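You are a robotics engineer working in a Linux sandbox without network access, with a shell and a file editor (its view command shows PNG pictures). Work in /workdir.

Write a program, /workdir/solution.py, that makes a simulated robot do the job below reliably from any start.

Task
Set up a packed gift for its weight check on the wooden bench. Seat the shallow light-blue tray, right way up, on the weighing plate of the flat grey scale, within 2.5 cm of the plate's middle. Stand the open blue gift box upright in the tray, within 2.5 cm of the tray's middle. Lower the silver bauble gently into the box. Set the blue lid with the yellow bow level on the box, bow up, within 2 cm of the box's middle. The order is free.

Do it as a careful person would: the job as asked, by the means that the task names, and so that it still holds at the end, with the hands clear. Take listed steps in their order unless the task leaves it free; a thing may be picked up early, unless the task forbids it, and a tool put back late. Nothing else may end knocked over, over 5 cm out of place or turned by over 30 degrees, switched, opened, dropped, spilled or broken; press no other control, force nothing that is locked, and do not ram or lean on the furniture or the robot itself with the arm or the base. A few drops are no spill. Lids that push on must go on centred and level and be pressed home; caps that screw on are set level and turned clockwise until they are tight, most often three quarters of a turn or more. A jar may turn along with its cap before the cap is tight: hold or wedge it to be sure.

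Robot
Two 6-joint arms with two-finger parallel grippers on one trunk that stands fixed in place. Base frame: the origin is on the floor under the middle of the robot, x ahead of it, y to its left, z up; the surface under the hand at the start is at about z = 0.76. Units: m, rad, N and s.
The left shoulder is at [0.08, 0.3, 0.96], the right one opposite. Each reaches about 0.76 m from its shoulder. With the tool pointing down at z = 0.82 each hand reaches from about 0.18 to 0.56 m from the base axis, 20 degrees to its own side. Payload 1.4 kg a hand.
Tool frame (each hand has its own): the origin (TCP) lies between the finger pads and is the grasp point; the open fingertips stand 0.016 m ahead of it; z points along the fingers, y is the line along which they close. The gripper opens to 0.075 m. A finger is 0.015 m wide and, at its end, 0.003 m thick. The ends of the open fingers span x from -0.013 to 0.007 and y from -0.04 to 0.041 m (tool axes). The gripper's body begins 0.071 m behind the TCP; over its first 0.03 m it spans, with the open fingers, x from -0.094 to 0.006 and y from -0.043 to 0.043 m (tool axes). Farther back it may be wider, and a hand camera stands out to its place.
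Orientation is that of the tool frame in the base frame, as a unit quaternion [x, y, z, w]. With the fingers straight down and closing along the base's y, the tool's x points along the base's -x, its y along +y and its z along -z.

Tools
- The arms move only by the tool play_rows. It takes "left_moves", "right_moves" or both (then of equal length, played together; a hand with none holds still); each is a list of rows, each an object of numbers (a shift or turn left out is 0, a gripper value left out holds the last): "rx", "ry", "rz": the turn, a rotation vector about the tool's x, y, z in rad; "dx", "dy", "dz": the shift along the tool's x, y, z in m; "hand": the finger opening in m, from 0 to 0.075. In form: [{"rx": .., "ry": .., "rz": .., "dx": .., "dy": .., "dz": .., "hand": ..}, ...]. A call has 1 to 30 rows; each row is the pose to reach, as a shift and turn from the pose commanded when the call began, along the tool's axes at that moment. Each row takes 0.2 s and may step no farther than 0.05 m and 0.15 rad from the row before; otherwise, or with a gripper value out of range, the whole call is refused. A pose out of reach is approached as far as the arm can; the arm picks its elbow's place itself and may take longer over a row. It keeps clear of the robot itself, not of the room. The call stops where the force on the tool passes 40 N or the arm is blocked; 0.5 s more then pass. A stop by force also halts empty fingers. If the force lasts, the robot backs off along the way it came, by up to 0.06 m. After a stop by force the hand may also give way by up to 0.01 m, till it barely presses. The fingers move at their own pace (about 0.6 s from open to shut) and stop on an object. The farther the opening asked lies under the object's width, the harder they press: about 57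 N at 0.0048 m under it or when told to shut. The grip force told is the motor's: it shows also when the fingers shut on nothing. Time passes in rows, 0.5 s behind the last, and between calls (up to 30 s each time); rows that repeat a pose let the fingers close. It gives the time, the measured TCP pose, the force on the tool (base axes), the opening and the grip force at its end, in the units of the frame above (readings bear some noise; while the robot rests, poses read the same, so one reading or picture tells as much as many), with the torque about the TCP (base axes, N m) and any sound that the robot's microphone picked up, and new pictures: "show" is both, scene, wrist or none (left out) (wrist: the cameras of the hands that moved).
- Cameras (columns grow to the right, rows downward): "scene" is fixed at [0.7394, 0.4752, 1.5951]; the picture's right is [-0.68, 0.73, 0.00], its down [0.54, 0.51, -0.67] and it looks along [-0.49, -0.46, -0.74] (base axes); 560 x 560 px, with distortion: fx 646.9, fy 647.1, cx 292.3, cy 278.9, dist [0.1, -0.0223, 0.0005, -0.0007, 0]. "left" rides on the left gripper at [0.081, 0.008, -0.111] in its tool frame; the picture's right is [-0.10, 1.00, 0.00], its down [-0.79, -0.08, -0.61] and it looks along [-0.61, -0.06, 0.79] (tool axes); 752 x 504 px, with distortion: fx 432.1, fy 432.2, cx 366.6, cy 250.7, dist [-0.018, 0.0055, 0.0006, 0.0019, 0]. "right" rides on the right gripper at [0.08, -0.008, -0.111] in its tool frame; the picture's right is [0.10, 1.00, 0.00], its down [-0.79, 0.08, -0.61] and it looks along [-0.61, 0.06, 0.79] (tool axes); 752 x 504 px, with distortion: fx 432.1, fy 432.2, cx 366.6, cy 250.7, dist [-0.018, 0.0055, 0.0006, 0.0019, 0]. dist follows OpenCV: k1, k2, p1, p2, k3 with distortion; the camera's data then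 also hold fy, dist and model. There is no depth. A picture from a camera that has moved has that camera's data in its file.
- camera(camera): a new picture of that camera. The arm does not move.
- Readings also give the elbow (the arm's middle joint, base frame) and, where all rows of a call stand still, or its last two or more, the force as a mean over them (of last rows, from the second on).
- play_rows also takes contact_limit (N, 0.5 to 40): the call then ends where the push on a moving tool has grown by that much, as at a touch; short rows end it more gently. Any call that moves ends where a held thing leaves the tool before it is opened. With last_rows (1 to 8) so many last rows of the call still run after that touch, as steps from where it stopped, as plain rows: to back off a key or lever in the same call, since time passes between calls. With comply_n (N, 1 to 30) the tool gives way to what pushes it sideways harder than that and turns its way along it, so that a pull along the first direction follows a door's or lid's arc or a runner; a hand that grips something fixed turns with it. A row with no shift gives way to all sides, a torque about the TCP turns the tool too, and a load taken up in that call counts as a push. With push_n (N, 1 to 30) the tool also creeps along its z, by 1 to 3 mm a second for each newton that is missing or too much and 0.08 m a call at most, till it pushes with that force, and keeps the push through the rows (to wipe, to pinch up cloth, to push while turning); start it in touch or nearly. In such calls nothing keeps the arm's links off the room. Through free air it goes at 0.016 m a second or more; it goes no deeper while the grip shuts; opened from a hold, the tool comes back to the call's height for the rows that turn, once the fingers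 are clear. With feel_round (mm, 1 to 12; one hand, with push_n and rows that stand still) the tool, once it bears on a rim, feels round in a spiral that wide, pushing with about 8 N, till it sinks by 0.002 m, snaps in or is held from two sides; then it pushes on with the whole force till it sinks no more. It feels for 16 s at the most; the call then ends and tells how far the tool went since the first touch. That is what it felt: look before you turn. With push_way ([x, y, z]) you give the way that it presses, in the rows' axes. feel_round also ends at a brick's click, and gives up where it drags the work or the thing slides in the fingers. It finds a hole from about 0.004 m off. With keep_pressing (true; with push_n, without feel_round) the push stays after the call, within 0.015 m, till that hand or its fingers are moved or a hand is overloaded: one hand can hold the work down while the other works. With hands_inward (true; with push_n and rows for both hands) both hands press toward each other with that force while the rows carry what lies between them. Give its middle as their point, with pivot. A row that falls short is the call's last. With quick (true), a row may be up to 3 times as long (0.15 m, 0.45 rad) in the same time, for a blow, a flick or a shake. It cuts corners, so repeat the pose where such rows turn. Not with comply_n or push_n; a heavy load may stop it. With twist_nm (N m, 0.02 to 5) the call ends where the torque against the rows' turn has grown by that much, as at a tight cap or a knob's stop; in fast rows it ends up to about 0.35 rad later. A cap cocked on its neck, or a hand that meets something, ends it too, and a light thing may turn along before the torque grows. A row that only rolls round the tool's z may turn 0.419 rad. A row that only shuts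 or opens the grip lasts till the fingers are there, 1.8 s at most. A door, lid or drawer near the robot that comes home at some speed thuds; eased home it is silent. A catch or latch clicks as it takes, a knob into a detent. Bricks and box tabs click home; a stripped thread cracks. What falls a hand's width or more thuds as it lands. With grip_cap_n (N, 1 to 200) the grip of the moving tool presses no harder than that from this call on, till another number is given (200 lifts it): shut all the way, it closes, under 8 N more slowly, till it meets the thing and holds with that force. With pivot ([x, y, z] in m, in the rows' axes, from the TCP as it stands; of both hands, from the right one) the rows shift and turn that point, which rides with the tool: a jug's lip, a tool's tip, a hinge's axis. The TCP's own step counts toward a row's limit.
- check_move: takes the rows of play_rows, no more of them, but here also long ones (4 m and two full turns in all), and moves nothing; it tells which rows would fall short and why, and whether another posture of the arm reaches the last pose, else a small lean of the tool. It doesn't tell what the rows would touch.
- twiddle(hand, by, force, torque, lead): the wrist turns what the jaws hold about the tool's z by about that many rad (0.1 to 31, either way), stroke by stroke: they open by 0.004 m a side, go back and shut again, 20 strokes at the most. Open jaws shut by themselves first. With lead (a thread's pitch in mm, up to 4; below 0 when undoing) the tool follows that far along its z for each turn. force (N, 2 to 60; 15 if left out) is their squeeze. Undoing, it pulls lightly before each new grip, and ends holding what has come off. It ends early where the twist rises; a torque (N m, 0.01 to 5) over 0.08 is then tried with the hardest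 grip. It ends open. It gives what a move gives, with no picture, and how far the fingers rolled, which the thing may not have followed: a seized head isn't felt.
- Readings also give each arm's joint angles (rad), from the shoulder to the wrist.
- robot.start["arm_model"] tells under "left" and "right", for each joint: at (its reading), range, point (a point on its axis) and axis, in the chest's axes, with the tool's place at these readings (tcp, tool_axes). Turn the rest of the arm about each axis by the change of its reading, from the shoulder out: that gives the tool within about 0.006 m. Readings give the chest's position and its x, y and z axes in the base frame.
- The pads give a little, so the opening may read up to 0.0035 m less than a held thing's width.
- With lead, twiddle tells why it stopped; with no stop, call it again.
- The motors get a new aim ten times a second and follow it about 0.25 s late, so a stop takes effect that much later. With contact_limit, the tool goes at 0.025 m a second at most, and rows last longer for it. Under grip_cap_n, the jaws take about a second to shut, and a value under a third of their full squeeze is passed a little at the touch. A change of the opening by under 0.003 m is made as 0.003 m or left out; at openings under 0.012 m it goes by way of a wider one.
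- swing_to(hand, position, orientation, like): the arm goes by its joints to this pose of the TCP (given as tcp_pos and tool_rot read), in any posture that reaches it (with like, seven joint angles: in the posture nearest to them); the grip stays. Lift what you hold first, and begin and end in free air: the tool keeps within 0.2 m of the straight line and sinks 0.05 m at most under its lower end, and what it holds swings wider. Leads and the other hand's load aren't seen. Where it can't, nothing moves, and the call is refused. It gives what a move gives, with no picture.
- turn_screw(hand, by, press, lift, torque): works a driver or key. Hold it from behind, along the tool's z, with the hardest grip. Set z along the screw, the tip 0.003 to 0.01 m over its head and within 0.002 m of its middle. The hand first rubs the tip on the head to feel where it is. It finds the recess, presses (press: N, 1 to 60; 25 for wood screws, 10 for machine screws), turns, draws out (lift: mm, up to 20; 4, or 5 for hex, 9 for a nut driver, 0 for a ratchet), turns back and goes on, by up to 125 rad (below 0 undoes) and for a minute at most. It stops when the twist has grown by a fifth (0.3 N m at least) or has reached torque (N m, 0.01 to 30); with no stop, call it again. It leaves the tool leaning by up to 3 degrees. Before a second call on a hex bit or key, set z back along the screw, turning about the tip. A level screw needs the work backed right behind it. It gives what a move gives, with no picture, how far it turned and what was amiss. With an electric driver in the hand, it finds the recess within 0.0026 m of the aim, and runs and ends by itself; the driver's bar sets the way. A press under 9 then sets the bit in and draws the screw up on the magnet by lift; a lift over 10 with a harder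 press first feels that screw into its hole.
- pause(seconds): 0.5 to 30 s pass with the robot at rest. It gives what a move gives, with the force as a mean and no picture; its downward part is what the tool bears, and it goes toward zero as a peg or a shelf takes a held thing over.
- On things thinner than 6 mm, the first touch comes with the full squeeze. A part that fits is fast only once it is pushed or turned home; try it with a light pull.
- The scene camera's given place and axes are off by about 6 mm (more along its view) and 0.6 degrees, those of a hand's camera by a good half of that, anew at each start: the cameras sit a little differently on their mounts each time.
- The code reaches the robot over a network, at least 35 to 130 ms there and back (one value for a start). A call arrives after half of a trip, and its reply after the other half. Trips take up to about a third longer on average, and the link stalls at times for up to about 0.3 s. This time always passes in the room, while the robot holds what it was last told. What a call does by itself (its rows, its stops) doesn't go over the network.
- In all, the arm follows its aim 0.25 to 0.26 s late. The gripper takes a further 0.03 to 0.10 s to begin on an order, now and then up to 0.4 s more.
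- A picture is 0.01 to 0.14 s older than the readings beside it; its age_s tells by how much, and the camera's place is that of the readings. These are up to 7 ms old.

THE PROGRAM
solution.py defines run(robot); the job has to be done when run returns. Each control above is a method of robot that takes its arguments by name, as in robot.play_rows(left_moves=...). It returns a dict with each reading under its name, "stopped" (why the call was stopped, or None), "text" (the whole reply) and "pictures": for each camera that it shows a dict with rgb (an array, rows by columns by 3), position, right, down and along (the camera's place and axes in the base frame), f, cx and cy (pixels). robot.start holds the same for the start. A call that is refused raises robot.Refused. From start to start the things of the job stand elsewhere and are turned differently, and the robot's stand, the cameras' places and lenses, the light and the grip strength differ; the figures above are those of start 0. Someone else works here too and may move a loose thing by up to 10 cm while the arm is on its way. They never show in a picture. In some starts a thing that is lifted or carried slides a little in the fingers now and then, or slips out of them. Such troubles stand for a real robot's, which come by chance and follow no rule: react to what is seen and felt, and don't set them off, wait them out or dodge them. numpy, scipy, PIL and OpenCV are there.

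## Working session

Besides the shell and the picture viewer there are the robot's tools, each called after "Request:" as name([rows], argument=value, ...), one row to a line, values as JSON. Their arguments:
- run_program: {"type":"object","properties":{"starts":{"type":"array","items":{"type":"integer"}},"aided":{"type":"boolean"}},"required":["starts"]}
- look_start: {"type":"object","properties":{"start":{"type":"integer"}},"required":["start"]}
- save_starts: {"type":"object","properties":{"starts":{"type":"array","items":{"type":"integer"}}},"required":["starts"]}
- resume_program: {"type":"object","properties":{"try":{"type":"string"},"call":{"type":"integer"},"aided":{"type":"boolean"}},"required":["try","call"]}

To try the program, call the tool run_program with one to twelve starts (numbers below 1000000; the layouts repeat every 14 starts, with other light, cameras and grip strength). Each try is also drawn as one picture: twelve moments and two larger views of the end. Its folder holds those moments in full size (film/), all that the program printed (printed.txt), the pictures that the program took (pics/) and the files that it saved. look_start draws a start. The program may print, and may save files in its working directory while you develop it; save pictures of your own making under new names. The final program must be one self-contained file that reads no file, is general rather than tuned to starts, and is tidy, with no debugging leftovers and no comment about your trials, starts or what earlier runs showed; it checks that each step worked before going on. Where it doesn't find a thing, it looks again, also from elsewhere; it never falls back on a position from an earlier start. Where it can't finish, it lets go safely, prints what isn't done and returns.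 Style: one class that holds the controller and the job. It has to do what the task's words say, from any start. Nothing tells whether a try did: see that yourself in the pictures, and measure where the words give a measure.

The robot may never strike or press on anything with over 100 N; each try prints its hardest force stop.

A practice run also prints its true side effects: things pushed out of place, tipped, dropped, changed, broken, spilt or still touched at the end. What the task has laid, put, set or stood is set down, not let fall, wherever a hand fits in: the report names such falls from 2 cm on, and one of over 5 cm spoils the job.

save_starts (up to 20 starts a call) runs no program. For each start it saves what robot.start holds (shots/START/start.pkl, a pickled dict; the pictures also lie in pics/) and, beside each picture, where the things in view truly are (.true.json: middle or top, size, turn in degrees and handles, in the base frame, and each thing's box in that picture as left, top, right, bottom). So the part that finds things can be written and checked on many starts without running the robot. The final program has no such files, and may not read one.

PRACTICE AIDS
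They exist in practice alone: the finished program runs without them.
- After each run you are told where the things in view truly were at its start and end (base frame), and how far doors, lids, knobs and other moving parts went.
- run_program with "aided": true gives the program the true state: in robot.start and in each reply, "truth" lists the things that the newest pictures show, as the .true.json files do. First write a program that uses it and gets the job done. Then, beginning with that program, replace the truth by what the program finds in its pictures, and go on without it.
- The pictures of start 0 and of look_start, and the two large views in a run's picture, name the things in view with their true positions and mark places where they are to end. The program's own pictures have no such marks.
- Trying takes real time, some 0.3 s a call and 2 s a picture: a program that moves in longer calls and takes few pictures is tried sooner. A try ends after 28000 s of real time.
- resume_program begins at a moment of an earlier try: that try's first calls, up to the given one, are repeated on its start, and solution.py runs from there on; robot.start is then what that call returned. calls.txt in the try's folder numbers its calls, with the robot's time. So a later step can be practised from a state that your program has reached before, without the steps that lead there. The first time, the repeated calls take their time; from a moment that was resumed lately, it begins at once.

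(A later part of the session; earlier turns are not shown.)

```bash
cd /workdir; cat src/d_core.py
```

```text
# ---------------------------------------------------------------- the controller and the job

# Standard deviations (m, rad) of what the readings and the cameras' data may be off by.
ARM_ERRORS = np.r_[[0.03] * 6, np.repeat([0.008, 0.04, 0.004, 0.02], 3)]
ARM_PLAY = np.repeat([0.0012, 0.006], 3)
SCENE_ERRORS, MOUNT_ERRORS = np.repeat([0.007, 0.011], 3), np.array([0.003, 0.003, 0.004, 0.006, 0.006, 0.006])
FIT_ERRORS = np.repeat([0.0003, 0.002], 3)
STANDING = np.array([0.02, 0.02, 0.0004, 0.002, 0.002, 0.2])

SHAKEN, PUSHED = np.repeat([0.001, 0.012], 3), np.array([0.003, 0.003, 0.001, 0.008, 0.008, 0.025])
LOOSE, ASTRAY = np.repeat([0.004, 0.05], 3), np.repeat([0.014, 0.16], 3)

SEARCH_ORDER = ("scale", "box", "tray", "lid", "bauble")
LOOKOUTS = ((0.62, 0.16), (0.55, -0.2), (0.4, 0.3), (0.36, -0.02), (0.62, -0.02), (0.35, -0.3))
PARK_HEIGHT, BACK, ROUNDS = BENCH_Z + 0.22, 0.04, 14

# How far the hand may miss its goal, along and about the base's axes.
ROUGH, FINE = np.array([0.002, 0.002, 0.003, 0.05, 0.05, 0.02]), np.array([0.0014, 0.0014, 0.0018, 0.03, 0.03, 0.014])
ON_CAP = np.array([0.0018, 0.0018, 0.0008, 0.07, 0.07, 0.07])


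def fellow(hand):
    return HANDS[hand == "left"]


def easing(steps):
    """The shares of a move at its rows, slow toward the end, for a move that is so many full steps long."""
    count = 4 + int(2 * steps)
    share = np.linspace(0, 1, count + 1)[[0, *range(count + 1)], None]
    return share ** 2 * (6 - 8 * share + 3 * share ** 2)


def learn_drag(arm, ways, lag, travel):
    """A Kalman update of each joint's sag and friction from how far it stayed behind its aim."""
    arm.drag_spread[:, 0, 0] += JOINT_FRICTION ** 2 * (0.005 + 0.5 * min(travel, 0.5))
    slope = np.c_[np.ones(6), ways] * (np.abs(ways) > 0.99)[:, None]
    shared = np.einsum("jab,jb->ja", arm.drag_spread, slope)
    gain = shared / (np.sum(slope * shared, 1) + JOINT_JERK ** 2)[:, None]
    arm.drag += gain * (lag - np.sum(slope * arm.drag, 1))[:, None]
    arm.drag = np.clip(arm.drag, np.outer(JOINT_FRICTION, [-2.5, 0.3]), np.outer(JOINT_FRICTION, [2.5, 2]))
    arm.drag_spread -= gain[:, :, None] * shared[:, None, :]


def small_step(error, slope):
    """A step of the joints that mends an error with as little of their sticking and jumping as can be; None if it is not small."""
    slopes = slope * np.array(list(product((0, 1), repeat=6)))[:, None]
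    steps = np.linalg.pinv(slopes) @ error
    left = np.linalg.norm(error - steps @ slope.T, axis=1)
    cost = np.where((left < 0.75) & (np.abs(steps).max(1) < 0.06), left ** 2 + np.sum((slopes * JOINT_JUMP) ** 2, (1, 2)), np.inf)
    return steps[cost.argmin()] if np.isfinite(cost.min()) else None


def crowding(clearance):
    """A cost that grows as a hand comes near to things, and is infinite where it would touch them."""
    return np.where(clearance > 0.004, 2 * ramp(clearance, 0.025, 0.004) ** 2, np.inf)


class Trouble(Exception):
    """A step did not work out and has to be taken again."""


class GiftJob:
    """Keeps one joint estimate of the arms' errors, the cameras and the things, and does the job with it."""

    def __init__(self, robot):
        self.robot, self.readings, self.views = robot, dict(robot.start), {}
        start = robot.start
        chest = pose(start["chest position"], np.transpose(start["chest axes"]))
        sizes = dict(left=24, right=24, scene=6, left_camera=6, right_camera=6, **dict.fromkeys(SHAPES, 6))
        self.slots = {name: slice(end - size, end) for (name, size), end in zip(sizes.items(), np.cumsum(list(sizes.values())))}
        self.spread = np.zeros((sum(sizes.values()),) * 2)
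        self.frames, self.arms, self.vouched, self.placed = {}, {}, set(), set()
        self.taken_at, self.attempts = None, Counter()
        self.assume("scene", camera_pose(start["pictures"]["scene"]), SCENE_ERRORS)
        for hand in HANDS:
            arm = self.arms[hand] = make_arm(start["arm_model"][hand], chest)
            self.note_readings(hand)
            arm.aim, arm.mount = arm.read, inverse(arm.read) @ camera_pose(start["pictures"][hand])
            arm.errors, arm.mounted = np.zeros(24), False
            arm.drag, arm.drag_spread = np.c_[np.zeros(6), JOINT_FRICTION], np.eye(2) * (JOINT_FRICTION[:, None, None] * [1, 0.3]) ** 2
            self.spread[self.slots[hand], self.slots[hand]] = np.diag(np.r_[ARM_ERRORS, ARM_PLAY] ** 2)
            self.assume(hand + "_camera", arm.mount, MOUNT_ERRORS, hand)

    # ------------------------------------------------------------ the estimate

    def assume(self, name, T, deviations, parent=None):
        """Begins the estimate of a frame anew, at T in its parent's frame."""
        slot = self.slots[name]
        self.frames[name] = SimpleNamespace(pose=T, parent=parent)
        self.spread[slot], self.spread[:, slot] = 0, 0
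        self.loosen(name, deviations)

    def loosen(self, name, deviations):
        """Allows for a thing having moved; a ball's turning is not followed."""
        slot = self.slots[name]
        self.spread[slot, slot] += np.diag(np.square(deviations) * np.repeat([1, 1e-6 if name == "bauble" else 1], 3))

    def attach(self, name, parent):
        """From now on a thing rides with this hand or thing, or with none."""
        T, slope = self.relation(parent, name)
        change = np.eye(len(self.spread))
        change[self.slots[name]] = slope
        self.spread = change @ self.spread @ change.T
        self.frames[name] = SimpleNamespace(pose=T, parent=parent)

    def frame(self, name):
        """Where a hand, camera or thing truly is, and how that depends on the estimate's unknowns."""
        slope = np.zeros((6, len(self.spread)))
        if name is None:
            return np.eye(4), slope
        if name in HANDS:
            arm = self.arms[name]
            offsets, bend, shift, play = arm.errors.reshape(4, 6)
            T, jacobian, _ = arm_chain(arm, arm.joints + offsets)
            slope[:, self.slots[name]] = np.hstack([jacobian, in_axes_of(T), np.eye(6), np.eye(6)])
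            return nudged(T @ nudged(np.eye(4), bend), shift + play), slope
        own = self.frames[name]
        parent, slope = self.frame(own.parent)
        T = parent @ own.pose
        slope = lever(T[:3, 3] - parent[:3, 3]) @ slope
        slope[:, self.slots[name]] += in_axes_of(parent)
        return T, slope

    def where(self, name):
        return self.frame(name)[0]

    def relation(self, base, name):
        """The pose of one frame in another, and how that depends on the estimate's unknowns."""
        (B, base_slope), (T, slope) = self.frame(base), self.frame(name)
        return inverse(B) @ T, in_axes_of(B).T @ (slope - lever(T[:3, 3] - B[:3, 3]) @ base_slope)

    def doubt(self, base, name):
        """The standard deviation of one frame's place in another, along the worst direction."""
        slope = self.relation(base, name)[1][:3]
        return np.sqrt(np.linalg.eigvalsh(slope @ self.spread @ slope.T)[-1])

    def things(self, *but):
        return {name: self.where(name) for name in SHAPES if name in self.frames and name not in but}

    def held_by(self, hand):
        return next((name for name in self.things() if self.frames[name].parent == hand), None)

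    def innovation(self, camera, name, fit):
        """What a fit adds to the estimate: its error, that error's slope in the unknowns, its noise and its weight."""
        basis, sharpness = np.linalg.qr(fit.slope)
        guess, slope = self.relation(camera, name)
        slope, noise = sharpness @ slope, np.eye(6) + sharpness @ np.diag(FIT_ERRORS ** 2) @ sharpness.T
        error = basis.T @ fit.error - sharpness @ difference(guess, fit.pose)
        return error, slope, noise, np.linalg.inv(slope @ self.spread @ slope.T + noise)

    def absorb(self, camera, name, fit):
        """An iterated Kalman update with an edge fit."""
        total = np.zeros(len(self.spread))
        for _ in range(3):
            error, slope, noise, weight = self.innovation(camera, name, fit)
            gain = self.spread @ slope.T @ weight
            step = gain @ (error + slope @ total) - total
            total += step
            for other, frame in self.frames.items():
                frame.pose = nudged(frame.pose, step[self.slots[other]])
            for hand, arm in self.arms.items():
                arm.errors += step[self.slots[hand]]
        keep = np.eye(len(total)) - gain @ slope
        self.spread = keep @ self.spread @ keep.T + gain @ noise @ gain.T

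    def rest(self, name, base, height):
        """Takes in that a thing lies flat at this height on another."""
        T = self.relation(base, name)[0]
        self.absorb(base, name, SimpleNamespace(pose=flat_pose(*T[:2, 3], height, yaw_of(T)), error=np.zeros(6),
                                                slope=np.diag([0, 0, 1, 1, 1, 0] / STANDING)))

    def age_play(self, hand, way):
        """The play in an arm's joints is forgotten as the hand travels."""
        kept, play = np.exp(-way / 0.08), slice(self.slots[hand].stop - 6, self.slots[hand].stop)
        self.arms[hand].errors[-6:] *= kept
        self.spread[play] *= kept
        self.spread[:, play] *= kept
        self.spread[play, play] += np.diag(ARM_PLAY ** 2) * (1 - kept ** 2)

    # ------------------------------------------------------------ looking

    def look(self, *cameras):
        for camera in cameras:
            self.take(camera, self.robot.camera(camera=camera)["pictures"][camera])

    def take(self, camera, picture):
        """Makes a picture the camera's current view and refines the estimate with all that it shows."""
        view = self.views[camera] = make_view(picture)
        view.camera, view.seen = camera + "_camera" * (camera in HANDS), {}
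        if camera in HANDS:
            self.note_creep(camera, camera_pose(picture) @ inverse(self.arms[camera].mount))
        if camera in HANDS and not self.arms[camera].mounted and self.gap(camera) > 0.072:
            guess, slope = self.relation(view.camera, camera)
            fit = fit_edges(view, finger_shape(OPEN), guess, guess, slope @ self.spread @ slope.T,
                            lambda T, places, outline: np.zeros_like(outline), (30, 20, 12, 6, 3))
            if fit is not None and fit.good.sum() > 0.8 * fit.edges.total:
                self.absorb(view.camera, camera, fit)
                self.arms[camera].mounted = True
        for hand in HANDS:
            T, _ = self.relation(view.camera, hand)
            solids = gripper_solids(self.gap(hand))
            if hand != camera:
                solids += WRIST_SOLIDS + [apply(inverse(self.where(hand)), link) for link in arm_links(self.arms[hand])]
            cover(view, [apply(T, solid) for solid in solids])
        self.track([view], self.things())

    def others_in(self, view, name):
        back = inverse(self.where(view.camera))
        return {other: back @ T for other, T in self.things(name).items()}

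    def best_fit(self, view, name):
        """The best edge fit of a thing about where it is taken to be."""
        guess, slope = self.relation(view.camera, name)
        if not project(view, apply(guess, SHAPES[name].spots[1]))[1].any():
            return None
        spread, others = 2 * slope @ self.spread @ slope.T + np.diag(2 * FIT_ERRORS) ** 2, self.others_in(view, name)
        fit = fit_thing(view, name, guess, guess, spread, others, 6)
        if convincing(fit) and fit.share > 0.85:
            return fit
        nearest = max(np.linalg.norm(guess[:3, 3]) - SHAPES[name].half.min(), 0.06)
        reach = np.clip(3 * np.sqrt(np.diag(spread) @ np.repeat([1, 0.005], 3) / 3) / nearest * view.focal[0], 8, 50)
        start, _ = climb_colours(view, name, guess, spread, others)
        return max(fit, fit_thing(view, name, guess, guess, spread, others, reach),
                   fit_thing(view, name, start, guess, spread, others, max(8, reach / 2)), key=merit_of)

    def track(self, views, names):
        """Takes in the fits of these things, the best first. A weak fit counts only where it was to be expected."""
        pairs = [(view, name) for view in views for name in names if name not in view.seen]
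        merits = [merit_of(self.best_fit(view, name)) for view, name in pairs] if len(pairs) > 1 else [0] * len(pairs)
        for view, name in (pairs[i] for i in np.argsort(merits)[::-1]):
            fit = self.best_fit(view, name)
            if not convincing(fit):
                continue
            error, _, _, weight = self.innovation(view.camera, name, fit)
            fit.surprise = error @ weight @ error
            if fit.strong and fit.surprise > 30:
                self.loosen(name, LOOSE)
            if fit.strong or fit.surprise < 20 and self.doubt(view.camera, name) < 0.007:
                self.absorb(view.camera, name, fit)
                view.seen[name] = fit
                if fit.strong and view.camera != "scene":
                    self.vouched.add(name)

    def seen(self, name):
        return any(name in view.seen for view in self.views.values())

    def is_sunk(self, name):
        """Whether the estimate has a thing reach down into the bench."""
        return depth_among({}, apply(self.where(name), thing_points(name))) > 0.012

    def remember(self):
        return deepcopy((self.frames, self.arms, self.spread, self.vouched))

    def forget_since(self, memory, name):
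        """Goes back to a remembered estimate, as if the current views had not shown this thing."""
        self.frames, self.arms, self.spread, self.vouched = deepcopy(memory)
        for view in self.views.values():
            view.seen.pop(name, None)

    def seek_near(self, name):
        """Seeks a thing in the current views about where it was, at any lean; says whether it was found."""
        memory = self.remember()
        for deviations in (LOOSE, ASTRAY):
            self.loosen(name, deviations)
            self.track(self.views.values(), [name])
            if self.seen(name) and not self.is_sunk(name):
                return True
            self.forget_since(memory, name)
        return False

    def sightings(self, name):
        """The upright poses, anywhere within reach, at which the current views seem to show a thing."""
        radius = SHAPES[name].radius
        step = 0.01 if radius else 0.02
        places = np.array([(x, y, BENCH_Z) for x in np.arange(0.14, 0.88, step) for y in np.arange(-0.6, 0.6, step)])
        places = places[np.min([np.linalg.norm(places - arm.points[0], axis=1) for arm in self.arms.values()], axis=0) < 0.78]
        places[:, 2] = floor_at(name, self.things(name), places) + radius
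        found = []
        for view in self.views.values():
            camera, slope = self.frame(view.camera)

            def spread_at(place):
                moved, back = lever(place - camera[:3, 3]) @ slope, in_axes_of(camera).T
                return back @ (np.diag(0.6 * STANDING) ** 2 + moved @ self.spread @ moved.T) @ back.T

            found += seek_thing(view, name, camera, places, spread_at, self.others_in(view, name))
        return found

    def seek(self, name):
        """Seeks a thing in the current views, upright anywhere or at any lean near where it was; says whether it was found."""
        guesses = [(T, STANDING) for T in self.sightings(name)] + [(T, ASTRAY) for other, T in self.things().items() if other == name]
        memory = self.remember()

        def suppose(T, deviations):
            self.forget_since(memory, name)
            self.assume(name, T, deviations)
            self.vouched.discard(name)
            self.track(self.views.values(), [name])
            merit = sum(merit_of(view.seen.get(name) or self.best_fit(view, name)) for view in self.views.values())
            return merit if self.seen(name) and not self.is_sunk(name) else 0

        merits = [suppose(*guess) for guess in guesses]
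        if max(merits, default=0) > (45 if SHAPES[name].radius else 60):
            suppose(*guesses[np.argmax(merits)])
        else:
            self.forget_since(memory, name)
        return self.seen(name)

    # ------------------------------------------------------------ moving

    def note_readings(self, hand):
        """Takes in the joint angles, sharpened by the reading of the tool's pose."""
        arm, joints = self.arms[hand], np.array(self.readings[hand + "_joint angles"])[DRIVEN]
        arm.read = pose(self.readings[hand + "_tcp_pos"], Rotation.from_quat(self.readings[hand + "_tool_rot"]).as_matrix())
        T, jacobian, _ = arm_chain(arm, joints)
        weight = np.repeat([8.0, 1.0], 3)
        arm.joints = joints + np.linalg.lstsq(np.vstack([jacobian * weight[:, None], np.eye(6)]),
                                              np.r_[difference(arm.read, T) * weight, np.zeros(6)], rcond=None)[0]

    def note_creep(self, hand, read):
        """Takes in a later reading of the pose of a tool at rest."""
        arm = self.arms[hand]
        arm.joints = arm.joints + np.linalg.lstsq(arm_chain(arm, arm.joints)[1], difference(read, arm.read), rcond=0.01)[0]
        arm.read = read

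    def gap(self, hand):
        return self.readings[hand + "_finger_gap"]

    def play(self, hand, aims, gap=None, **options):
        """Plays one call of rows and takes in its readings."""
        arm, before = self.arms[hand], self.arms[hand].read
        steps = difference(inverse(arm.aim) @ aims, np.eye(4))
        rows = [dict(zip(("dx", "dy", "dz", "rx", "ry", "rz"), step.tolist())) for step in steps]
        if gap is not None:
            rows = [dict(row, hand=float(each)) for row, each in zip(rows, np.resize(gap, len(rows)))]
        self.readings = self.robot.play_rows(**{hand + "_moves": rows}, **options)
        for each in HANDS:
            self.note_readings(each)
        self.age_play(hand, apart(before, arm.read))
        self.views.clear()
        arm.aim = aims[-1]
        if self.readings["stopped"] or "out of reach" in self.readings["text"] or apart(arm.aim, arm.read) > 0.04:
            arm.aim = arm.read
            arm.drag_spread[:, 0, 0] += JOINT_FRICTION ** 2
            raise Trouble(f"the {hand} arm did not finish its move ({self.readings['stopped'] or 'it fell short'})")

    def joints_for(self, hand, goals, start=None):
        """The joint readings at which the fingers truly are at these poses, and how far each falls short."""
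        arm = self.arms[hand]
        offsets, bend, shift, play = arm.errors.reshape(4, 6)
        joints, short = arm_solve(arm, nudged(goals, -shift - play) @ inverse(nudged(np.eye(4), bend)),
                                  arm.joints + offsets if start is None else start)
        return joints - offsets, short

    def glide(self, hand, goal, pace=0.03, free=True):
        self.sweep(hand, between(self.where(hand), goal), pace, free=free)

    def sweep(self, hand, way, pace=0.03, gap=None, free=True):
        """Moves the fingers along a row of poses; `free` says that they meet nothing on the way."""
        joints, moves = self.joints_for(hand, way)[0], difference(way[1:], way[:-1])
        steps = np.max([np.linalg.norm(moves[:, :3], axis=1) / pace, np.linalg.norm(moves[:, 3:], axis=1) / 0.1,
                        np.abs(np.diff(joints, axis=0)).max(1) / min(5 * pace, 0.12)], axis=0)
        steps = np.r_[0, np.cumsum(steps)]
        self.follow(hand, np.hstack([np.interp(easing(steps[-1]) * steps[-1], steps, joint) for joint in joints.T]), gap, free)

    def follow(self, hand, path, gap=None, free=True):
        """Takes the joints along a path. Each is led by its sag and by the friction against its motion."""
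        arm, first = self.arms[hand], self.arms[hand].joints
        scale = burden(arm, arm_chain(arm, path)[0])
        sag, friction = arm.drag.T
        ways = [np.clip(((arm_solve(arm, arm.aim, first)[0] - first) / scale[0] - sag) / friction, -1, 1)]
        for step in np.diff(path, axis=0):
            ways.append(np.clip(ways[-1] + step / 0.0004, -1, 1))
        ways = np.array([(ways[0] + ways[3]) / 2] + ways[3:] + 2 * ways[-1:]) * (np.ptp(path, axis=0) > 1e-6)
        led = path + scale * (sag + ways * friction)
        for aims in np.array_split(arm_chain(arm, led)[0], -(-len(led) // 30)):
            self.play(hand, aims, gap)
        if free:
            learn_drag(arm, ways[-1], (led[-1] - arm.joints) / scale[-1], np.abs(arm.joints - first).max())

    def miss(self, hand, goal, tolerance, point=np.zeros(3)):
        """By how many tolerances a point that rides with the hand misses its goal, and how the joints change that."""
        arm, T = self.arms[hand], self.where(hand)
        slope = lever(T[:3, :3] @ point) @ arm_chain(arm, arm.joints)[1]
        return difference(goal @ pose(point), T @ pose(point)) / tolerance, slope / tolerance[:, None]

    def is_at(self, *target):
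        return np.linalg.norm(self.miss(*target)[0]) < 1.6

    def settle(self, hand, goal, tolerance, point=np.zeros(3)):
        """Brings a point that rides with the hand to its goal."""
        for _ in range(7):
            error, slope = self.miss(hand, goal, tolerance, point)
            if np.linalg.norm(error) < 1:
                break
            step = small_step(error, slope)
            if step is None:
                self.glide(hand, goal, 0.012)
            else:
                self.follow(hand, self.arms[hand].joints + step * easing(np.abs(step).max() / 0.02))

    def set_fingers(self, hand, gap, rows=2, **options):
        self.play(hand, np.tile(self.arms[hand].aim, (rows, 1, 1)), gap, **options)
```

```bash
cd /workdir; cat src/e_plan.py
```

```text
    # ------------------------------------------------------------ planning

    def strain(self, hand, goals):
        """A cost for each pose that grows as a joint nears its end, and is infinite out of reach."""
        arm = self.arms[hand]
        joints, short = self.joints_for(hand, goals, arm.at)
        margin = np.minimum(joints - np.maximum(arm.limits[0], [-9, -9, 0.45, -9, 0.25, -9]), arm.limits[1] - joints).min(-1)
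        return np.where((short < 5e-4) & (margin > 0.06), 0.06 / np.clip(margin, 0.06, 0.6) - 0.1, np.inf)

    def clearance(self, points, things, hand=None):
        """The least distance of each set of points from these things, and from the hand's fellow."""
        distances = [distance_to(name, T, points) for name, T in things.items()]
        if hand:
            other = self.arms[fellow(hand)]
            forearm = np.linspace(*arm_chain(other, other.joints)[2][2:4], 6)
            distances.append(distance_to("hand", self.where(fellow(hand)), points) - 0.04)
            distances += [np.linalg.norm(points - place, axis=-1) - 0.085 for place in forearm]
        return np.min(distances + [np.full(points.shape[:-1], 1.0)], axis=(0, -1))

    def cost_along(self, hand, tools, things, gap):
        """The cost of each row of tool poses: of the worst strain in it, and of the least room among these things."""
        cost = np.zeros(len(tools))
        for column in tools.swapaxes(0, 1):
            open_ = np.isfinite(cost)
            if open_.any():
                cost[open_] = np.maximum(cost[open_], self.strain(hand, column[open_]))
        points, open_ = hand_points(gap), np.isfinite(cost)
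        placed = apply_each(tools[open_].reshape(-1, 4, 4), points)
        room = np.minimum(self.clearance(placed, things, hand), placed[:, points[:, 2] < -0.03, 2].min(1) - BENCH_Z)
        cost[open_] += crowding(room.reshape(-1, tools.shape[1]).min(1))
        return 2 * cost

    def choose_way(self, name, hand, grips, costs):
        """The best of these grips (with their costs so far) and the best way to bring a thing onto its base with it."""
        base = self.where(BASES[name])
        homeward = apply(inverse(base), self.arms[hand].points[0])[:2]
        ways = ways_in(name, yaw_of(inverse(base) @ self.where(name)), homeward / np.linalg.norm(homeward))
        stages = np.array([[way.poses[0], nudged(way.poses[1], difference(*way.poses[:2]) / 2), *way.poses[-2:]] for way in ways])
        tools = base @ stages[:, None] @ grips[None, :, None]
        things = self.things(name, *[BASES[name]] * (name != "bauble"))
        total = self.cost_along(hand, tools.reshape(-1, *tools.shape[2:]), things, PARTING[name]).reshape(len(ways), -1)
        total += costs + np.array([[way.cost] for way in ways])
        i, j = np.unravel_index(total.argmin(), total.shape)
        return SimpleNamespace(cost=total[i, j], hand=hand, grip=grips[j], way=ways[i])

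    def choose_grip(self, name):
        """The best hand, grip and way for bringing a thing to its place."""
        grips, awkward = grips_on(name)
        tools = self.where(name) @ grips
        raised = shifted(tools, UP * RISE[name])
        tools = np.stack([tools, raised, raised @ pose((0, 0, -BACK))], 1)
        plans = []
        for hand in HANDS:
            costs = awkward + self.cost_along(hand, tools, self.things(name), OPENING[name]) + 0.3 * self.attempts[name, hand]
            chosen = np.argsort(costs)[:np.isfinite(costs).sum()]
            if len(chosen):
                plans.append(self.choose_way(name, hand, grips[chosen], costs[chosen]))
        if not any(np.isfinite(plan.cost) for plan in plans):
            raise Trouble(f"no hand can bring the {name} to its place")
        return min(plans, key=lambda plan: plan.cost)

    def bulk(self, hand, gap=0.0):
        """Points (tool frame) that fill a hand and what it holds."""
        points, load = hand_points(max(gap, self.gap(hand))), self.held_by(hand)
        return np.vstack([points, apply(self.frames[load].pose, thing_points(load))]) if load else points

    def depth(self, hand):
        """How deep a hand or its load reaches in among the things under it; below 0 where it is over them."""
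        return depth_among(self.things(self.held_by(hand)), apply(self.where(hand), self.bulk(hand)))

    def withdraw(self, hand):
        """Lifts a hand out from among things; where it cannot reach straight up, it leans back as it rises."""
        T, rise = self.where(hand), self.depth(hand) + 0.014
        if rise > 0.006:
            outward = (T[:3, 3] - self.arms[hand].points[0]) * [1, 1, 0]
            outward /= np.linalg.norm(outward)
            goals = nudged(T, np.array([np.r_[UP * rise - outward * back, np.cross(outward, UP) * lean]
                                        for back, lean in ((0, 0), (0, 0.08), (0, 0.16), (0.01, 0.16), (0.03, 0.16))]))
            self.glide(hand, goals[np.argmin(np.minimum(self.strain(hand, goals), 9) + 0.5 * np.arange(len(goals)))], 0.015)

    def route(self, hand, goal, gap):
        """The lowest clear way to a pose: it runs sideways near the robot and reaches out along x."""
        start, points, things = self.where(hand), self.bulk(hand, gap), self.things(self.held_by(hand))

        def room_along(way):
            placed = apply_each(way, points)
            return np.minimum(self.clearance(placed, things, hand), placed[..., 2].min(1) - BENCH_Z + 0.006)

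        near, far = sorted((start, goal), key=lambda T: T[0, 3])
        halfway = nudged(start, difference(goal, start) / 2)
        corner = np.array([near[0, 3], far[1, 3], halfway[2, 3]]) - halfway[:3, 3]
        for bend in (1.0, 0.6, 0.0) if np.linalg.norm(corner) > 0.06 else (0.0,):
            middle = shifted(halfway, bend * corner)
            way = np.vstack([[start], between(start, middle), between(middle, goal)[1:], [goal]])
            wanted = np.min([room_along(way[[end]]) - 0.003 + 0.1 * apart(way, way[end]) for end in (0, -1)], axis=0)
            while way[:, 2, 3].max() < BENCH_Z + 0.36:
                blocked = room_along(way)[1:-1] < np.minimum(wanted, 0.018)[1:-1]
                if not blocked.any():
                    if np.isfinite(self.strain(hand, way[apart(way, start) > 0.02])).all():
                        return way
                    break
                way[:, 2, 3] = taut(way[:, 2, 3] + np.pad(0.007 * (np.convolve(blocked, np.ones(3))[1:-1] > 0), 1))
        raise Trouble(f"the {hand} hand has no clear way")

    def travel(self, hand, goal, gap=None):
        self.withdraw(hand)
        if apart(goal, self.where(hand)) > 0.025:
            self.sweep(hand, self.route(hand, goal, gap or 0.0), gap=gap)
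        elif gap and abs(gap - self.gap(hand)) > 0.003:
            self.set_fingers(hand, gap)

    def watch(self, hand, target):
        """Brings a free hand to where its camera has a good, slanting view of a point."""
        arm, mount = self.arms[hand], self.frames[hand + "_camera"].pose
        ahead = target - arm.points[0]
        sight = mount[:3, :3] @ [0, -0.27, 0.96]
        poses, costs = [], []
        for swing in np.radians([-30, -15, 0, 15, 30]):
            for tilt in np.radians([5, 15, 25, 35, 45]):
                for distance in (0.3, 0.34, 0.38, 0.43, 0.5):
                    axes = hand_axes(np.arctan2(ahead[1], ahead[0]) + swing, tilt)
                    poses.append(pose(target - axes @ (mount[:3, 3] + distance * sight), axes))
                    costs.append(4 * distance + abs(tilt - 0.35) + 0.6 * abs(swing))
        poses = np.array(poses)
        clear = self.clearance(apply_each(poses, hand_points(OPEN)), self.things(), hand)
        costs = costs + self.strain(hand, poses) + crowding(clear / 2.5)
        if not np.isfinite(costs.min()):
            raise Trouble(f"the {hand} hand has no place to watch from")
        self.travel(hand, poses[costs.argmin()], OPEN)

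    def park(self, hand):
        side = 1 if hand == "left" else -1
        self.travel(hand, pose((0.27, 0.27 * side, PARK_HEIGHT), hand_axes(-0.3 * side, 0.26)), OPEN)
```

```bash
cd /workdir; cat src/f_job.py
```

```text
    # ------------------------------------------------------------ finding

    def find(self, name):
        """Looks for a thing from one place after another, till a hand's camera has vouched for it."""
        targets = [self.where(name)[:3, 3]] if name in self.frames else []
        for target in targets + [np.array([x, y, BENCH_Z]) for x, y in LOOKOUTS]:
            hand = HANDS[int(target[1] < 0)]
            self.park(fellow(hand))
            try:
                self.watch(hand, target)
            except Trouble:
                continue
            self.look(hand)
            if (self.seen(name) or self.seek(name)) and name in self.vouched:
                self.park(hand)
                return
        raise Trouble(f"the {name} is nowhere to be seen")

    def confirm(self, names, *cameras):
        self.look(*cameras)
        for name in names:
            if not self.seen(name) and not self.seek_near(name):
                raise Trouble(f"the {name} is not where it was")

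    def is_placed(self, name):
        T = self.relation(BASES[name], name)[0]
        return (np.abs(T[:3, 3] - SEATS[name]) < SLACK[name]).all() and lean_of(T) < LEAN_SLACK[name]

    def is_gone(self, name):
        """Whether the current views show something else where a thing should be."""
        match = 0
        for view in self.views.values():
            T = self.relation(view.camera, name)[0]
            match += colour_match(view, name, T[None, :3, :3], T[None, :3, 3], self.others_in(view, name))[0][0]
        return match < -0.1

    def survey(self):
        """Clears the hands away, looks at everything and notes which things are in their places."""
        for hand in HANDS:
            self.let_go(hand)
        for hand in sorted(HANDS, key=lambda hand: self.where(hand)[0, 3]):
            self.park(hand)
        self.look("scene", *HANDS)
        built_in = {BASES[name] for name in self.placed} | self.placed
        lost = [name for name in SEARCH_ORDER if not self.seen(name) and (name not in built_in or self.is_gone(name))]
        lost = [name for name in lost if not self.seek(name)]
        for name in SEARCH_ORDER:
            if name in lost or name not in self.vouched:
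                self.find(name)
        placed = {name for name in BASES if self.is_placed(name)}
        for name in placed - self.placed:
            self.rest(name, BASES[name], SEATS[name][2])
            self.attach(name, BASES[name])
        self.placed = placed

    # ------------------------------------------------------------ handling

    def holds(self, hand, name):
        least, most = GRIPPED[name]
        return least <= self.gap(hand) < most and self.readings[hand + "_grip_force"] > 4

    def pick(self, name, hand, grip):
        def above(rise, back=0.0):
            return shifted(self.where(name) @ grip @ pose((0, 0, -back)), UP * rise)

        self.travel(hand, above(RISE[name], BACK), OPENING[name])
        self.confirm([name], "scene", hand)
        for rise, tolerance in ((RISE[name], ROUGH), (0.0, ON_CAP if name == "bauble" else FINE)):
            for _ in range(3):
                if not np.isfinite(self.cost_along(hand, above(rise)[None, None], self.things(name), OPENING[name])[0]):
                    raise Trouble(f"the {hand} hand cannot get at the {name}")
                self.settle(hand, above(rise), tolerance)
                self.confirm([name], "scene", hand)
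                if self.is_at(hand, above(rise), tolerance):
                    break
            else:
                raise Trouble(f"the {hand} hand does not come to the {name}")
        self.taken_at = self.where(hand)
        self.set_fingers(hand, 0.0, 6, grip_cap_n=SQUEEZE[name])
        self.loosen(name, LOOSE)
        self.attach(name, hand)
        if not self.holds(hand, name):
            raise Trouble(f"the {hand} hand did not get hold of the {name}")
        self.glide(hand, shifted(self.where(hand), UP * 0.02), 0.012)
        self.loosen(name, LOOSE)
        self.confirm([name], "scene", hand)

    def tool_for(self, name, place):
        """The hand's pose that has a held thing at this place in the frame of its base."""
        return self.where(BASES[name]) @ place @ inverse(self.frames[name].pose)

    def steer(self, name, hand, way, stage, cameras, tolerance):
        """Brings a held thing to a stage of its way, by what the cameras show of it and its base."""
        def aim():
            return hand, self.tool_for(name, way.poses[stage]), tolerance, apply(self.frames[name].pose, way.lead)

        for _ in range(4):
            self.settle(*aim())
            self.loosen(name, SHAKEN)
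            self.confirm([] if name == "bauble" and stage else [name], *cameras)
            if not self.seen(BASES[name]) and self.is_gone(BASES[name]):
                raise Trouble(f"the {BASES[name]} is not where it was")
            if self.is_at(*aim()):
                return
        raise Trouble(f"the {name} does not come over its place")

    def touch_down(self, hand, goal):
        """Lowers a held thing till it bears; at the goal it would just touch."""
        for depth in (0.002, 0.004, 0.006):
            self.glide(hand, shifted(goal, -UP * depth), 0.005, free=False)
            if self.where(hand)[2, 3] < goal[2, 3] + 0.001:
                break

    def fit_in(self, name, hand, way, cameras):
        """Slides a leaning thing till its low side bears and brings it level; says whether it went in."""
        base = self.where(BASES[name])
        for place in way.poses[2:4]:
            self.glide(hand, base @ place @ inverse(self.frames[name].pose), 0.004, free=False)
        self.loosen(name, LOOSE / 2)
        for under in self.placed:
            self.loosen(under, PUSHED)
        self.confirm([name], *cameras)
        T = self.relation(BASES[name], name)[0]
        return (np.abs(T[:2, 3] - SEATS[name][:2]) < SLACK[name][:2]).all() and lean_of(T) < LEAN_SLACK[name]

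    def release(self, name, hand):
        self.set_fingers(hand, min(max(PARTING[name], self.gap(hand) + 0.012), OPEN), 3)
        self.attach(name, None)
        self.loosen(name, LOOSE)
        self.withdraw(hand)

    def bring(self, name):
        plan = self.choose_grip(name)
        hand, base, close_fit = plan.hand, BASES[name], name in ("box", "lid")
        self.attempts[name, hand] += 1
        self.pick(name, hand, plan.grip)
        plan = self.choose_way(name, hand, inverse(self.frames[name].pose)[None], 0.0)
        if not np.isfinite(plan.cost):
            raise Trouble(f"the {name} hangs so that it cannot be brought to its place")
        way, cameras = plan.way, ("scene", hand)
        self.travel(hand, self.tool_for(name, way.poses[0]))
        self.loosen(name, LOOSE / 2)
        self.look(*cameras)
        if close_fit or not self.seen(name) or not self.seen(base):
            self.watch(fellow(hand), apply(self.where(base), SEATS[name]))
            cameras = ("scene", fellow(hand))
            self.confirm([name, base], *cameras)
        for _ in range(3):
            self.steer(name, hand, way, 0, cameras, ROUGH)
            self.steer(name, hand, way, 1, cameras, FINE if close_fit else ROUGH)
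            if not close_fit or self.fit_in(name, hand, way, cameras):
                break
        else:
            raise Trouble(f"the {name} does not go in")
        self.touch_down(hand, self.tool_for(name, way.poses[-1]))
        self.release(name, hand)
        self.look(*cameras)

    def let_go(self, hand):
        """Sets down what a hand still holds: where it was taken up if there is a way there, else where it is."""
        name = self.held_by(hand)
        if name and self.holds(hand, name):
            with suppress(Trouble):
                self.park(fellow(hand))
                self.travel(hand, shifted(self.taken_at, UP * RISE[name]))
            self.touch_down(hand, shifted(self.where(hand), UP * min(self.depth(hand), 0)))
            self.release(name, hand)
        elif name:
            self.release(name, hand)
            T = self.where(name)
            floor = floor_at(name, self.things(name), T[None, :3, 3])[0] + SHAPES[name].radius
            self.assume(name, flat_pose(*T[:2, 3], floor, yaw_of(T)), 2 * LOOSE)
            self.vouched.discard(name)

    # ------------------------------------------------------------ the job

    def say(self, text):
        print(text)

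    def begin(self):
        for camera, picture in self.robot.start["pictures"].items():
            self.take(camera, picture)
        for name in SEARCH_ORDER:
            self.seek(name)

    def run(self):
        self.begin()
        for rounds_left in range(ROUNDS, -1, -1):
            try:
                self.survey()
                waiting = [name for name in BASES if name not in self.placed]
                if not waiting or not rounds_left:
                    break
                self.bring(waiting[0])
            except (Trouble, self.robot.Refused) as trouble:
                self.say(f"Trouble: {trouble}.")
        waiting = [name for name in BASES if name not in self.placed]
        self.say(f"Not in place: {', '.join(waiting)}." if waiting else "The gift is packed and stands on the scale.")


def run(robot):
    GiftJob(robot).run()
```

```bash
cd /workdir; cat src/c_vision.py
```

```text
# ---------------------------------------------------------------- pictures

WOOD_COLOUR = np.array([1.17, 1.0, 0.77], np.float32)


def ramp(values, start, end):
    return np.clip((values - start) / (end - start), 0, 1)


def make_view(picture):
    """A picture with its colours balanced on the bench's wood, and maps of what each pixel may be."""
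    rgb = picture["rgb"].astype(np.float32)
    soft = cv2.GaussianBlur(rgb, (0, 0), 1.0) + 2
    sample = soft[::4, ::4].reshape(-1, 3)
    sample = sample[sample[:, 1] > 0.45 * np.percentile(sample[:, 1], 90)]
    warmth, lime = np.log(sample[:, 0] / sample[:, 2]), np.log(sample[:, 1] ** 2 / sample[:, 0] / sample[:, 2]) / 2
    warm = np.percentile(warmth[lime < 0.2], 90)
    gain = WOOD_COLOUR / np.median(sample[np.abs(warmth - warm + 0.03) < 0.09], axis=0)
    red, light, blue = np.log(soft * gain).transpose(2, 0, 1)
    cool, lime = blue - red, light - (red + blue) / 2
    deep = ramp(cool - 0.5 * light, 0.42, 0.58) * ramp(cool, 0.2, 0.3)
    yellow = ramp(lime, 0.17, 0.25) * ramp(cool, -0.5, -0.65)
    wood = ramp(cool, -0.22, -0.32) * (1 - yellow) * ramp(light, -1.0, -0.8)
    neutral = ramp(cool, -0.3, -0.2) * ramp(cool, 0.2, 0.12)
    lit, bluish = ramp(light, -0.7, -0.5), ramp(cool, 0.08, 0.18)
    colours = dict(blue=deep, yellow=yellow, wood=wood, bluish=bluish, pale=bluish * (1 - deep) * lit, grey=neutral * lit,
                   liner=neutral * ramp(light, -1.2, -0.9), shiny=neutral * ramp(light, -0.9, -0.6), dim=ramp(light, -0.05, -0.15),
                   button=neutral * ramp(light, -0.25, -0.5), green=neutral * lit * ramp(lime, 0.02, 0.06))
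    return SimpleNamespace(
        mixes=[rgb * gain @ mix for mix in MIXES], colours=colours, covered=np.zeros_like(light), rgb=picture["rgb"],
        size=np.array(rgb.shape[1::-1]), focal=np.array([picture["f"], picture["fy"]]),
        centre=np.array([picture["cx"], picture["cy"]]), dist=np.array(picture["dist"]))


def camera_pose(picture):
    axes = np.array([picture["right"], picture["down"], picture["along"]]).T
    return pose(picture["position"], Rotation.from_matrix(axes).as_matrix())


def project(view, points):
    """Pixels of points given in the camera's frame, and which of them are in the picture."""
    depth = points[..., 2]
    x, y = (points[..., i] / np.maximum(depth, 1e-3) for i in (0, 1))
    r2 = np.minimum(x * x + y * y, 3.0)
    k1, k2, p1, p2, k3 = view.dist
    radial = 1 + r2 * (k1 + r2 * (k2 + r2 * k3))
    u = (x * radial + 2 * p1 * x * y + p2 * (r2 + 2 * x * x)) * view.focal[0] + view.centre[0]
    v = (y * radial + p1 * (r2 + 2 * y * y) + 2 * p2 * x * y) * view.focal[1] + view.centre[1]
    seen = (depth > 0.02) & (r2 < 2.0) & (u > 5) & (v > 5) & (u < view.size[0] - 6) & (v < view.size[1] - 6)
    return np.stack([u, v], -1), seen


def cover(view, solids):
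    """Marks the pixels that these convex solids (corners in the camera's frame) hide."""
    for corners in solids:
        if corners[:, 2].min() > 0.01:
            cv2.fillConvexPoly(view.covered, cv2.convexHull(project(view, corners)[0].round().astype(np.int32)), 1.0)


def read_map(image, pixels):
    flat = np.clip(pixels, -10, 4000).reshape(-1, pixels.shape[-2], 2).astype(np.float32)
    return cv2.remap(image, flat, None, cv2.INTER_LINEAR, borderMode=cv2.BORDER_REPLICATE).reshape(pixels.shape[:-1])


def entry_along(T, low, high, points):
    """Where the rays from the camera to these points enter a block at T, as a share of the way; inf if they miss it."""
    eye = inverse(T)[:3, 3]
    rays = points @ T[:3, :3]
    rays[np.abs(rays) < 1e-9] = 1e-9
    a, b = (low - eye) / rays, (high - eye) / rays
    enter, leave = np.minimum(a, b).max(-1), np.maximum(a, b).min(-1)
    return np.where((enter < leave) & (leave > 0), enter, np.inf)


def hidden(name, others, points, outline=False):
    """Which points of a thing the others hide; with `outline`, also those in front of a thing of the same colour."""
    result = np.zeros(points.shape[:-1], bool)
    for other, T in others.items():
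        low, high = bounds_of(other)
        blocks = BLOCKS[other] if (name, other) == ("bauble", "box") else [(low, high - UP * 0.002 * (other == "tray"))]
        alike = SHAPES[other].colour == SHAPES[name].colour or (name, other) == ("box", "tray")
        for low, high in blocks:
            result |= entry_along(T, low, high, points) < np.where(alike & np.asarray(outline), 1e9, 1.0)
    return result


def colour_match(view, name, rotations, positions, others):
    """For many poses (camera frame), how well the picture's colours fit: near 1 for a whole match, below 0 for bare bench.

    The first result is for the whole thing, the second for those parts of it that are in sight."""
    shape = SHAPES[name]
    colours, places, normals, weights = shape.spots
    if shape.radius:
        facing = -positions / np.linalg.norm(positions, axis=1, keepdims=True)
        across = np.cross(rotations[:, :, 2], facing)
        across /= np.linalg.norm(across, axis=1, keepdims=True) + 1e-9
        rotations = np.stack([across, np.cross(facing, across), facing], 2)
    points = (rotations @ places.T).transpose(0, 2, 1) + positions[:, None]
    facing = np.sum((rotations @ normals.T).transpose(0, 2, 1) * points, 2) / np.linalg.norm(points, axis=2)
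    weights = weights * np.where(colours == "beside", facing < 0, ramp(facing, -0.05, -0.3))
    pixels, seen = project(view, points)
    seen &= (read_map(view.covered, pixels) < 0.5) & ~hidden(name, others, points)
    telling = seen & ~hidden(name, others, points, True)
    wood, own = read_map(view.colours["wood"], pixels), read_map(view.colours[shape.colour], pixels)
    merit = 0.5 * wood - own
    for colour in set(colours) - {"beside"}:
        spots = colours == colour
        found, blue, pale = (read_map(view.colours[key], pixels[:, spots]) for key in (colour, "blue", "pale"))
        if colour == "pale" and "box" in others:
            shaded = np.linalg.norm(points[:, spots] - others["box"][:3, 3], axis=-1) < 0.14
            found = np.where(shaded, read_map(view.colours["bluish"], pixels[:, spots]), found)
        merit[:, spots] = found - (1 - found) * np.maximum(wood[:, spots], 0.6 * np.maximum(blue, pale))
    shown = weights * seen * ~np.isin(colours, ("beside", "yellow"))
    return (np.sum(merit * weights * telling, 1) / np.sum(weights * np.where(colours == "beside", 0.5, 1.0), 1),
            (np.sum(merit * shown, 1) + 0.4) / (np.sum(shown, 1) + 1))


def climb_colours(view, name, guess, spread, others, rounds=5, count=250):
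    """The pose near the guess (camera frame, covariance `spread`) whose colours fit best, and how well they do."""
    rng = np.random.default_rng(0)
    root = np.linalg.cholesky(spread)
    middle, width = np.zeros(6), np.eye(6) * 1.3
    for _ in range(rounds):
        draws = np.vstack([middle, middle + rng.standard_normal((count, 6)) @ width.T])
        changes = draws @ root.T
        match = colour_match(view, name, turn(changes[:, 3:]) @ guess[:3, :3], guess[:3, 3] + changes[:, :3], others)[0]
        order = np.argsort(0.003 * np.sum(draws ** 2, 1) - match)
        best = draws[order[:count // 12]]
        middle, width = best.mean(0), np.linalg.cholesky(np.cov(best.T) + 0.1 * width @ width.T)
    return nudged(guess, changes[order[0]]), match[order[0]]


def ahead_part(corners, depths):
    """The corners of that part of a convex solid whose depth is over 0."""
    ahead = depths > 0
    cuts = [a + (b - a) * near / (near - far) for a, near in zip(corners[ahead], depths[ahead])
            for b, far in zip(corners[~ahead], depths[~ahead])]
    return np.vstack([corners[ahead], *cuts])


def edge_points(view, shape, T, spacing=5.0):
    """Points along the edges of a shape at T (camera frame): place, edge direction, falling side, mix, edge number.

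    The edges of the outline have even numbers, the marks odd ones."""
    eye = inverse(T)[:3, 3]
    if shape.radius:
        radius, distance = shape.radius, np.linalg.norm(eye)
        if distance < 1.5 * radius:
            return None
        toward = eye / distance
        across = np.cross(toward, [0.3, 0.5, 0.8])
        across /= np.linalg.norm(across)
        count = int(np.clip(2 * radius / distance * view.focal[0], 36, 120))
        angles = np.arange(count)[:, None] * 2 * np.pi / count
        out = np.cos(angles) * across + np.sin(angles) * np.cross(toward, across)
        places = toward * radius ** 2 / distance + out * radius * np.sqrt(1 - (radius / distance) ** 2)
        return places, np.cross(toward, out), out, np.full(count, shape.mix), np.arange(count) * 6 // count * 2
    edges = [(*m.ends, m.falling, m.mix, 2 * i + 1) for i, m in enumerate(shape.marks)
             if m.normal @ (eye - m.ends[0]) > 0.12 * np.linalg.norm(eye - m.ends[0])]
    if len(shape.hull):
        hull = ahead_part(shape.hull, apply(T, shape.hull)[:, 2] - 0.015)
        if len(hull) < 4:
            return None
        corners = apply(T, hull)
        ring = hull[ConvexHull(corners[:, :2] / corners[:, 2:], qhull_options="QJ").vertices]
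        edges += [(a, b, a - shape.hull.mean(0), shape.mix, 2 * i) for i, (a, b) in enumerate(zip(ring, np.roll(ring, -1, 0)))
                  if min(a[2], b[2]) < shape.outlined or eye[2] - shape.height > 0.6 * np.linalg.norm(eye)]
    parts = []
    for start, end, falling, mix, number in edges:
        ends = apply(T, [start, end])
        length = np.linalg.norm(np.diff(ends[:, :2] / np.maximum(ends[:, 2:], 0.015), axis=0)) * view.focal[0]
        count = int(min((length - 3) / spacing, 60))
        if count > 0:
            share = (2.5 + (np.arange(count)[:, None] + 0.5) / count * (length - 5)) / length
            along = (end - start) / np.linalg.norm(end - start)
            parts.append((start + share * (end - start), np.tile(along, (count, 1)), np.tile(falling, (count, 1)),
                          np.full(count, mix), np.full(count, number)))
    return [np.concatenate(column) for column in zip(*parts)] if parts else None


def measure_edges(view, shape, T, unseen, reach):
    """Seeks the shape's edges within `reach` pixels of where T puts them."""
    found = edge_points(view, shape, T)
    if found is None:
        return None
    places, along, falling, mix, number = found
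    pixels, seen = project(view, apply(T, places))
    tangent = project(view, apply(T, places + 1e-4 * along))[0] - pixels
    tangent /= np.linalg.norm(tangent, axis=1, keepdims=True) + 1e-12
    normal = tangent[:, ::-1] * [1, -1]
    normal *= np.sign(np.sum(normal * (project(view, apply(T, places + 1e-3 * falling))[0] - pixels), 1))[:, None]
    keep = seen & ~unseen(T, places, number % 2 == 0)
    if keep.sum() < 6:
        return None
    places, pixels, tangent, normal, mix, number = (a[keep] for a in (places, pixels, tangent, normal, mix, number))
    steps = np.arange(-int(reach) - 3, int(reach) + 3.01, 0.5)
    lines = pixels[:, None] + steps[:, None] * normal[:, None]

    def fall_of(m, rows):
        profile = sum(read_map(view.mixes[m], lines[rows] + s * tangent[rows, None]) for s in (-1.5, 0, 1.5)) / 3
        return -np.gradient(cv2.GaussianBlur(profile, (9, 1), 1.4), 0.5, axis=1)

    fall = np.zeros(lines.shape[:2])
    for m in np.unique(mix):
        rows = mix == m
        fall[rows] = np.hypot(fall_of(COOL_MIX, rows), fall_of(DARK_MIX, rows)) if m == ANY_MIX else fall_of(m, rows)
    fall /= LEAST_FALL[mix, None]
    blocked = cv2.dilate(read_map(view.covered, lines), np.ones((1, 9))) > 0.5
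    peak = (fall > 1) & (fall >= np.roll(fall, 1, 1)) & (fall > np.roll(fall, -1, 1)) & (np.abs(steps) <= reach) & ~blocked
    merit = peak * np.sqrt(np.maximum(fall, 0)) * np.exp(-0.5 * (steps / reach) ** 2)
    best = np.clip(merit.argmax(1), 1, len(steps) - 2)
    before, at, after = (fall[np.arange(len(best)), best + i] for i in (-1, 0, 1))
    hit = merit.max(1) > 0
    offset = np.where(hit, steps[best] + 0.25 * (before - after) / np.minimum(before - 2 * at + after, -1e-6), 0)
    free = hit | ~blocked[:, len(steps) // 2]
    return SimpleNamespace(places=places[free], normal=normal[free], number=number[free], hit=hit[free],
                           target=(pixels + offset[:, None] * normal)[free], total=len(keep))


def edge_errors(view, edges, T):
    """How far (pixels) the found edges lie from the shape's at T, and how a nudge of T moves the shape's."""
    points = apply(T, edges.places)
    error = np.sum((edges.target - project(view, points)[0]) * edges.normal, 1)
    pull = edges.normal * view.focal / points[:, 2:]
    pull = np.c_[pull, -np.sum(pull * points[:, :2], 1) / points[:, 2]]
    return error, np.c_[pull, np.cross(points - T[:3, 3], pull)]


def weighed(edges, weight, error, slope):
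    """Errors and slopes scaled to unit noise, allowing for a blur that swells or shrinks the whole outline."""
    root = np.sqrt(weight)
    rows, swell = root[:, None] * np.c_[error, slope], 0.5 * root * (edges.number % 2 == 0)
    size = swell @ swell + 1e-9
    rows -= np.outer(swell, swell @ rows) * (1 - (1 + size) ** -0.5) / size
    return rows[:, 0], rows[:, 1:]


def fit_edges(view, shape, start, guess, spread, unseen, reaches):
    """Refines a pose (camera frame) on the picture's edges, held toward the guess, whose covariance is `spread`."""
    T, stiffness = start, np.linalg.inv(spread)
    for reach in reaches:
        edges = measure_edges(view, shape, T, unseen, reach)
        if edges is None or edges.hit.sum() < 6:
            return None
        # Points on one edge err together, so a long edge counts as a few points only.
        trust = edges.hit / (0.5 ** 2 + 0.25 ** 2 * np.bincount(edges.number, edges.hit)[edges.number])
        for tolerance in np.maximum(reach * np.array([1.0, 0.5, 0.3, 0.2]), 1.0):
            error, slope = edge_errors(view, edges, T)
            weight = trust / (1 + (error / tolerance) ** 2) ** 2
            error, slope = weighed(edges, weight, error, slope)
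            T = nudged(T, np.linalg.solve(slope.T @ slope + stiffness, slope.T @ error + stiffness @ difference(guess, T)))
    error, slope = edge_errors(view, edges, T)
    good = edges.hit & (np.abs(error) < 1.5)
    error, slope = weighed(edges, weight, error, slope)
    return SimpleNamespace(pose=T, slope=slope, error=error, edges=edges, good=good)


def fit_thing(view, name, start, guess, spread, others, reach=10):
    """An edge fit of a thing, with the count of edge points for it and against it."""
    def unseen(T, places, outline):
        points = apply(T, places)
        ribbon = outline & (np.abs(places[:, 0]) < 0.011) & (shape.colour == "blue")
        return hidden(name, others, points, outline) | ribbon | (entry_along(T, *BOW, points) < 1) & (name == "lid")

    shape = SHAPES[name]
    fit = fit_edges(view, shape, start, guess, spread, unseen, np.geomspace(reach, 3, 2 + int(np.log2(reach / 2))))
    if fit is None:
        return None
    edges = fit.edges
    pixels = project(view, apply(fit.pose, edges.places))[0]
    missed = ~fit.good & (edges.number % 2 == 0)
    # Near their foot the glossy blue walls mirror the bench, and an edge may not show.
    faint = missed & (edges.places[:, 2] < 1e-4) & (shape.colour == "blue")
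    wrong = (read_map(view.colours["wood"], pixels - 3.5 * edges.normal) > 0.5) & ~faint
    if shape.colour in ("blue", "pale"):
        wrong |= read_map(view.colours[shape.colour], pixels + 3.5 * edges.normal) > 0.5
    fit.count, fit.against = int(fit.good.sum()), int(np.sum(missed & wrong)) // (3 if shape.radius else 1)
    fit.share = fit.count / (len(fit.good) - 0.6 * faint.sum())
    fit.match, fit.hue = np.ravel(colour_match(view, name, fit.pose[None, :3, :3], fit.pose[None, :3, 3], others))
    fit.convincing = (fit.count >= 20 and fit.share > 0.5 and fit.against < 3 + 0.12 * fit.count
                      and fit.hue > (-0.3 if shape.radius else 0.25))
    fit.strong = fit.convincing and fit.count * fit.share ** 2 + 30 * fit.match > (35 if shape.radius else 45)
    if shape.radius:
        # Unlike a white patch on the bench, a mirror ball has a clean outline with dim parts inside it.
        fit.dim = read_map(view.colours["dim"], pixels - 3.5 * edges.normal).mean()
        fit.strong &= fit.share > 0.68 and fit.dim > 0.15
    return fit


def convincing(fit):
    return fit is not None and fit.convincing


def merit_of(fit):
    """How much a fit speaks for a thing being there, or against it."""
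    if fit is None:
        return 0.0
    if not convincing(fit):
        return min(0.0, 100 * fit.match) - 1e-3 * fit.against
    return fit.count * fit.share - 2 * fit.against + 50 * fit.match


def seek_thing(view, name, camera, places, spread, others):
    """The upright poses, at the best of many places (base frame), that the picture bears out for a thing."""
    shape = SHAPES[name]
    back = inverse(camera)
    pixels, seen = project(view, apply(back, places + UP * shape.height * (not shape.radius)))
    likely = view.colours["liner" if name == "box" else shape.colour] + (name == "lid") * view.colours["yellow"]
    places = places[seen & (read_map(cv2.blur(likely, (15, 15)), pixels[None])[0] > 0.25)] if seen.any() else places[:0]
    if not len(places):
        return []
    yaws = np.arange(0, max(shape.symmetry, 0.1), np.pi / 12)
    match = np.array([colour_match(view, name, np.tile(back[:3, :3] @ turn(UP * yaw), (len(places), 1, 1)),
                                   apply(back, places), others)[0] for yaw in yaws])
    found = []
    for _ in range(3):
        i, j = np.unravel_index(match.argmax(), match.shape)
        if match[i, j] < 0.2:
            break
        guess = back @ flat_pose(*places[j], yaws[i])
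        start, _ = climb_colours(view, name, guess, spread(places[j]), others)
        fit = fit_thing(view, name, start, guess, spread(places[j]), others)
        if convincing(fit) and fit.strong and fit.match > 0.35:
            found.append(flat_pose(*(camera @ fit.pose)[:2, 3], places[j, 2], yaw_of(camera @ fit.pose)))
        near = np.linalg.norm(places - places[j], axis=1) < 0.6 * shape.half.min()
        match[np.ix_(np.abs(wrapped(yaws - yaws[i], max(shape.symmetry, 0.1))) < 0.7, near)] = -1
    return found
```

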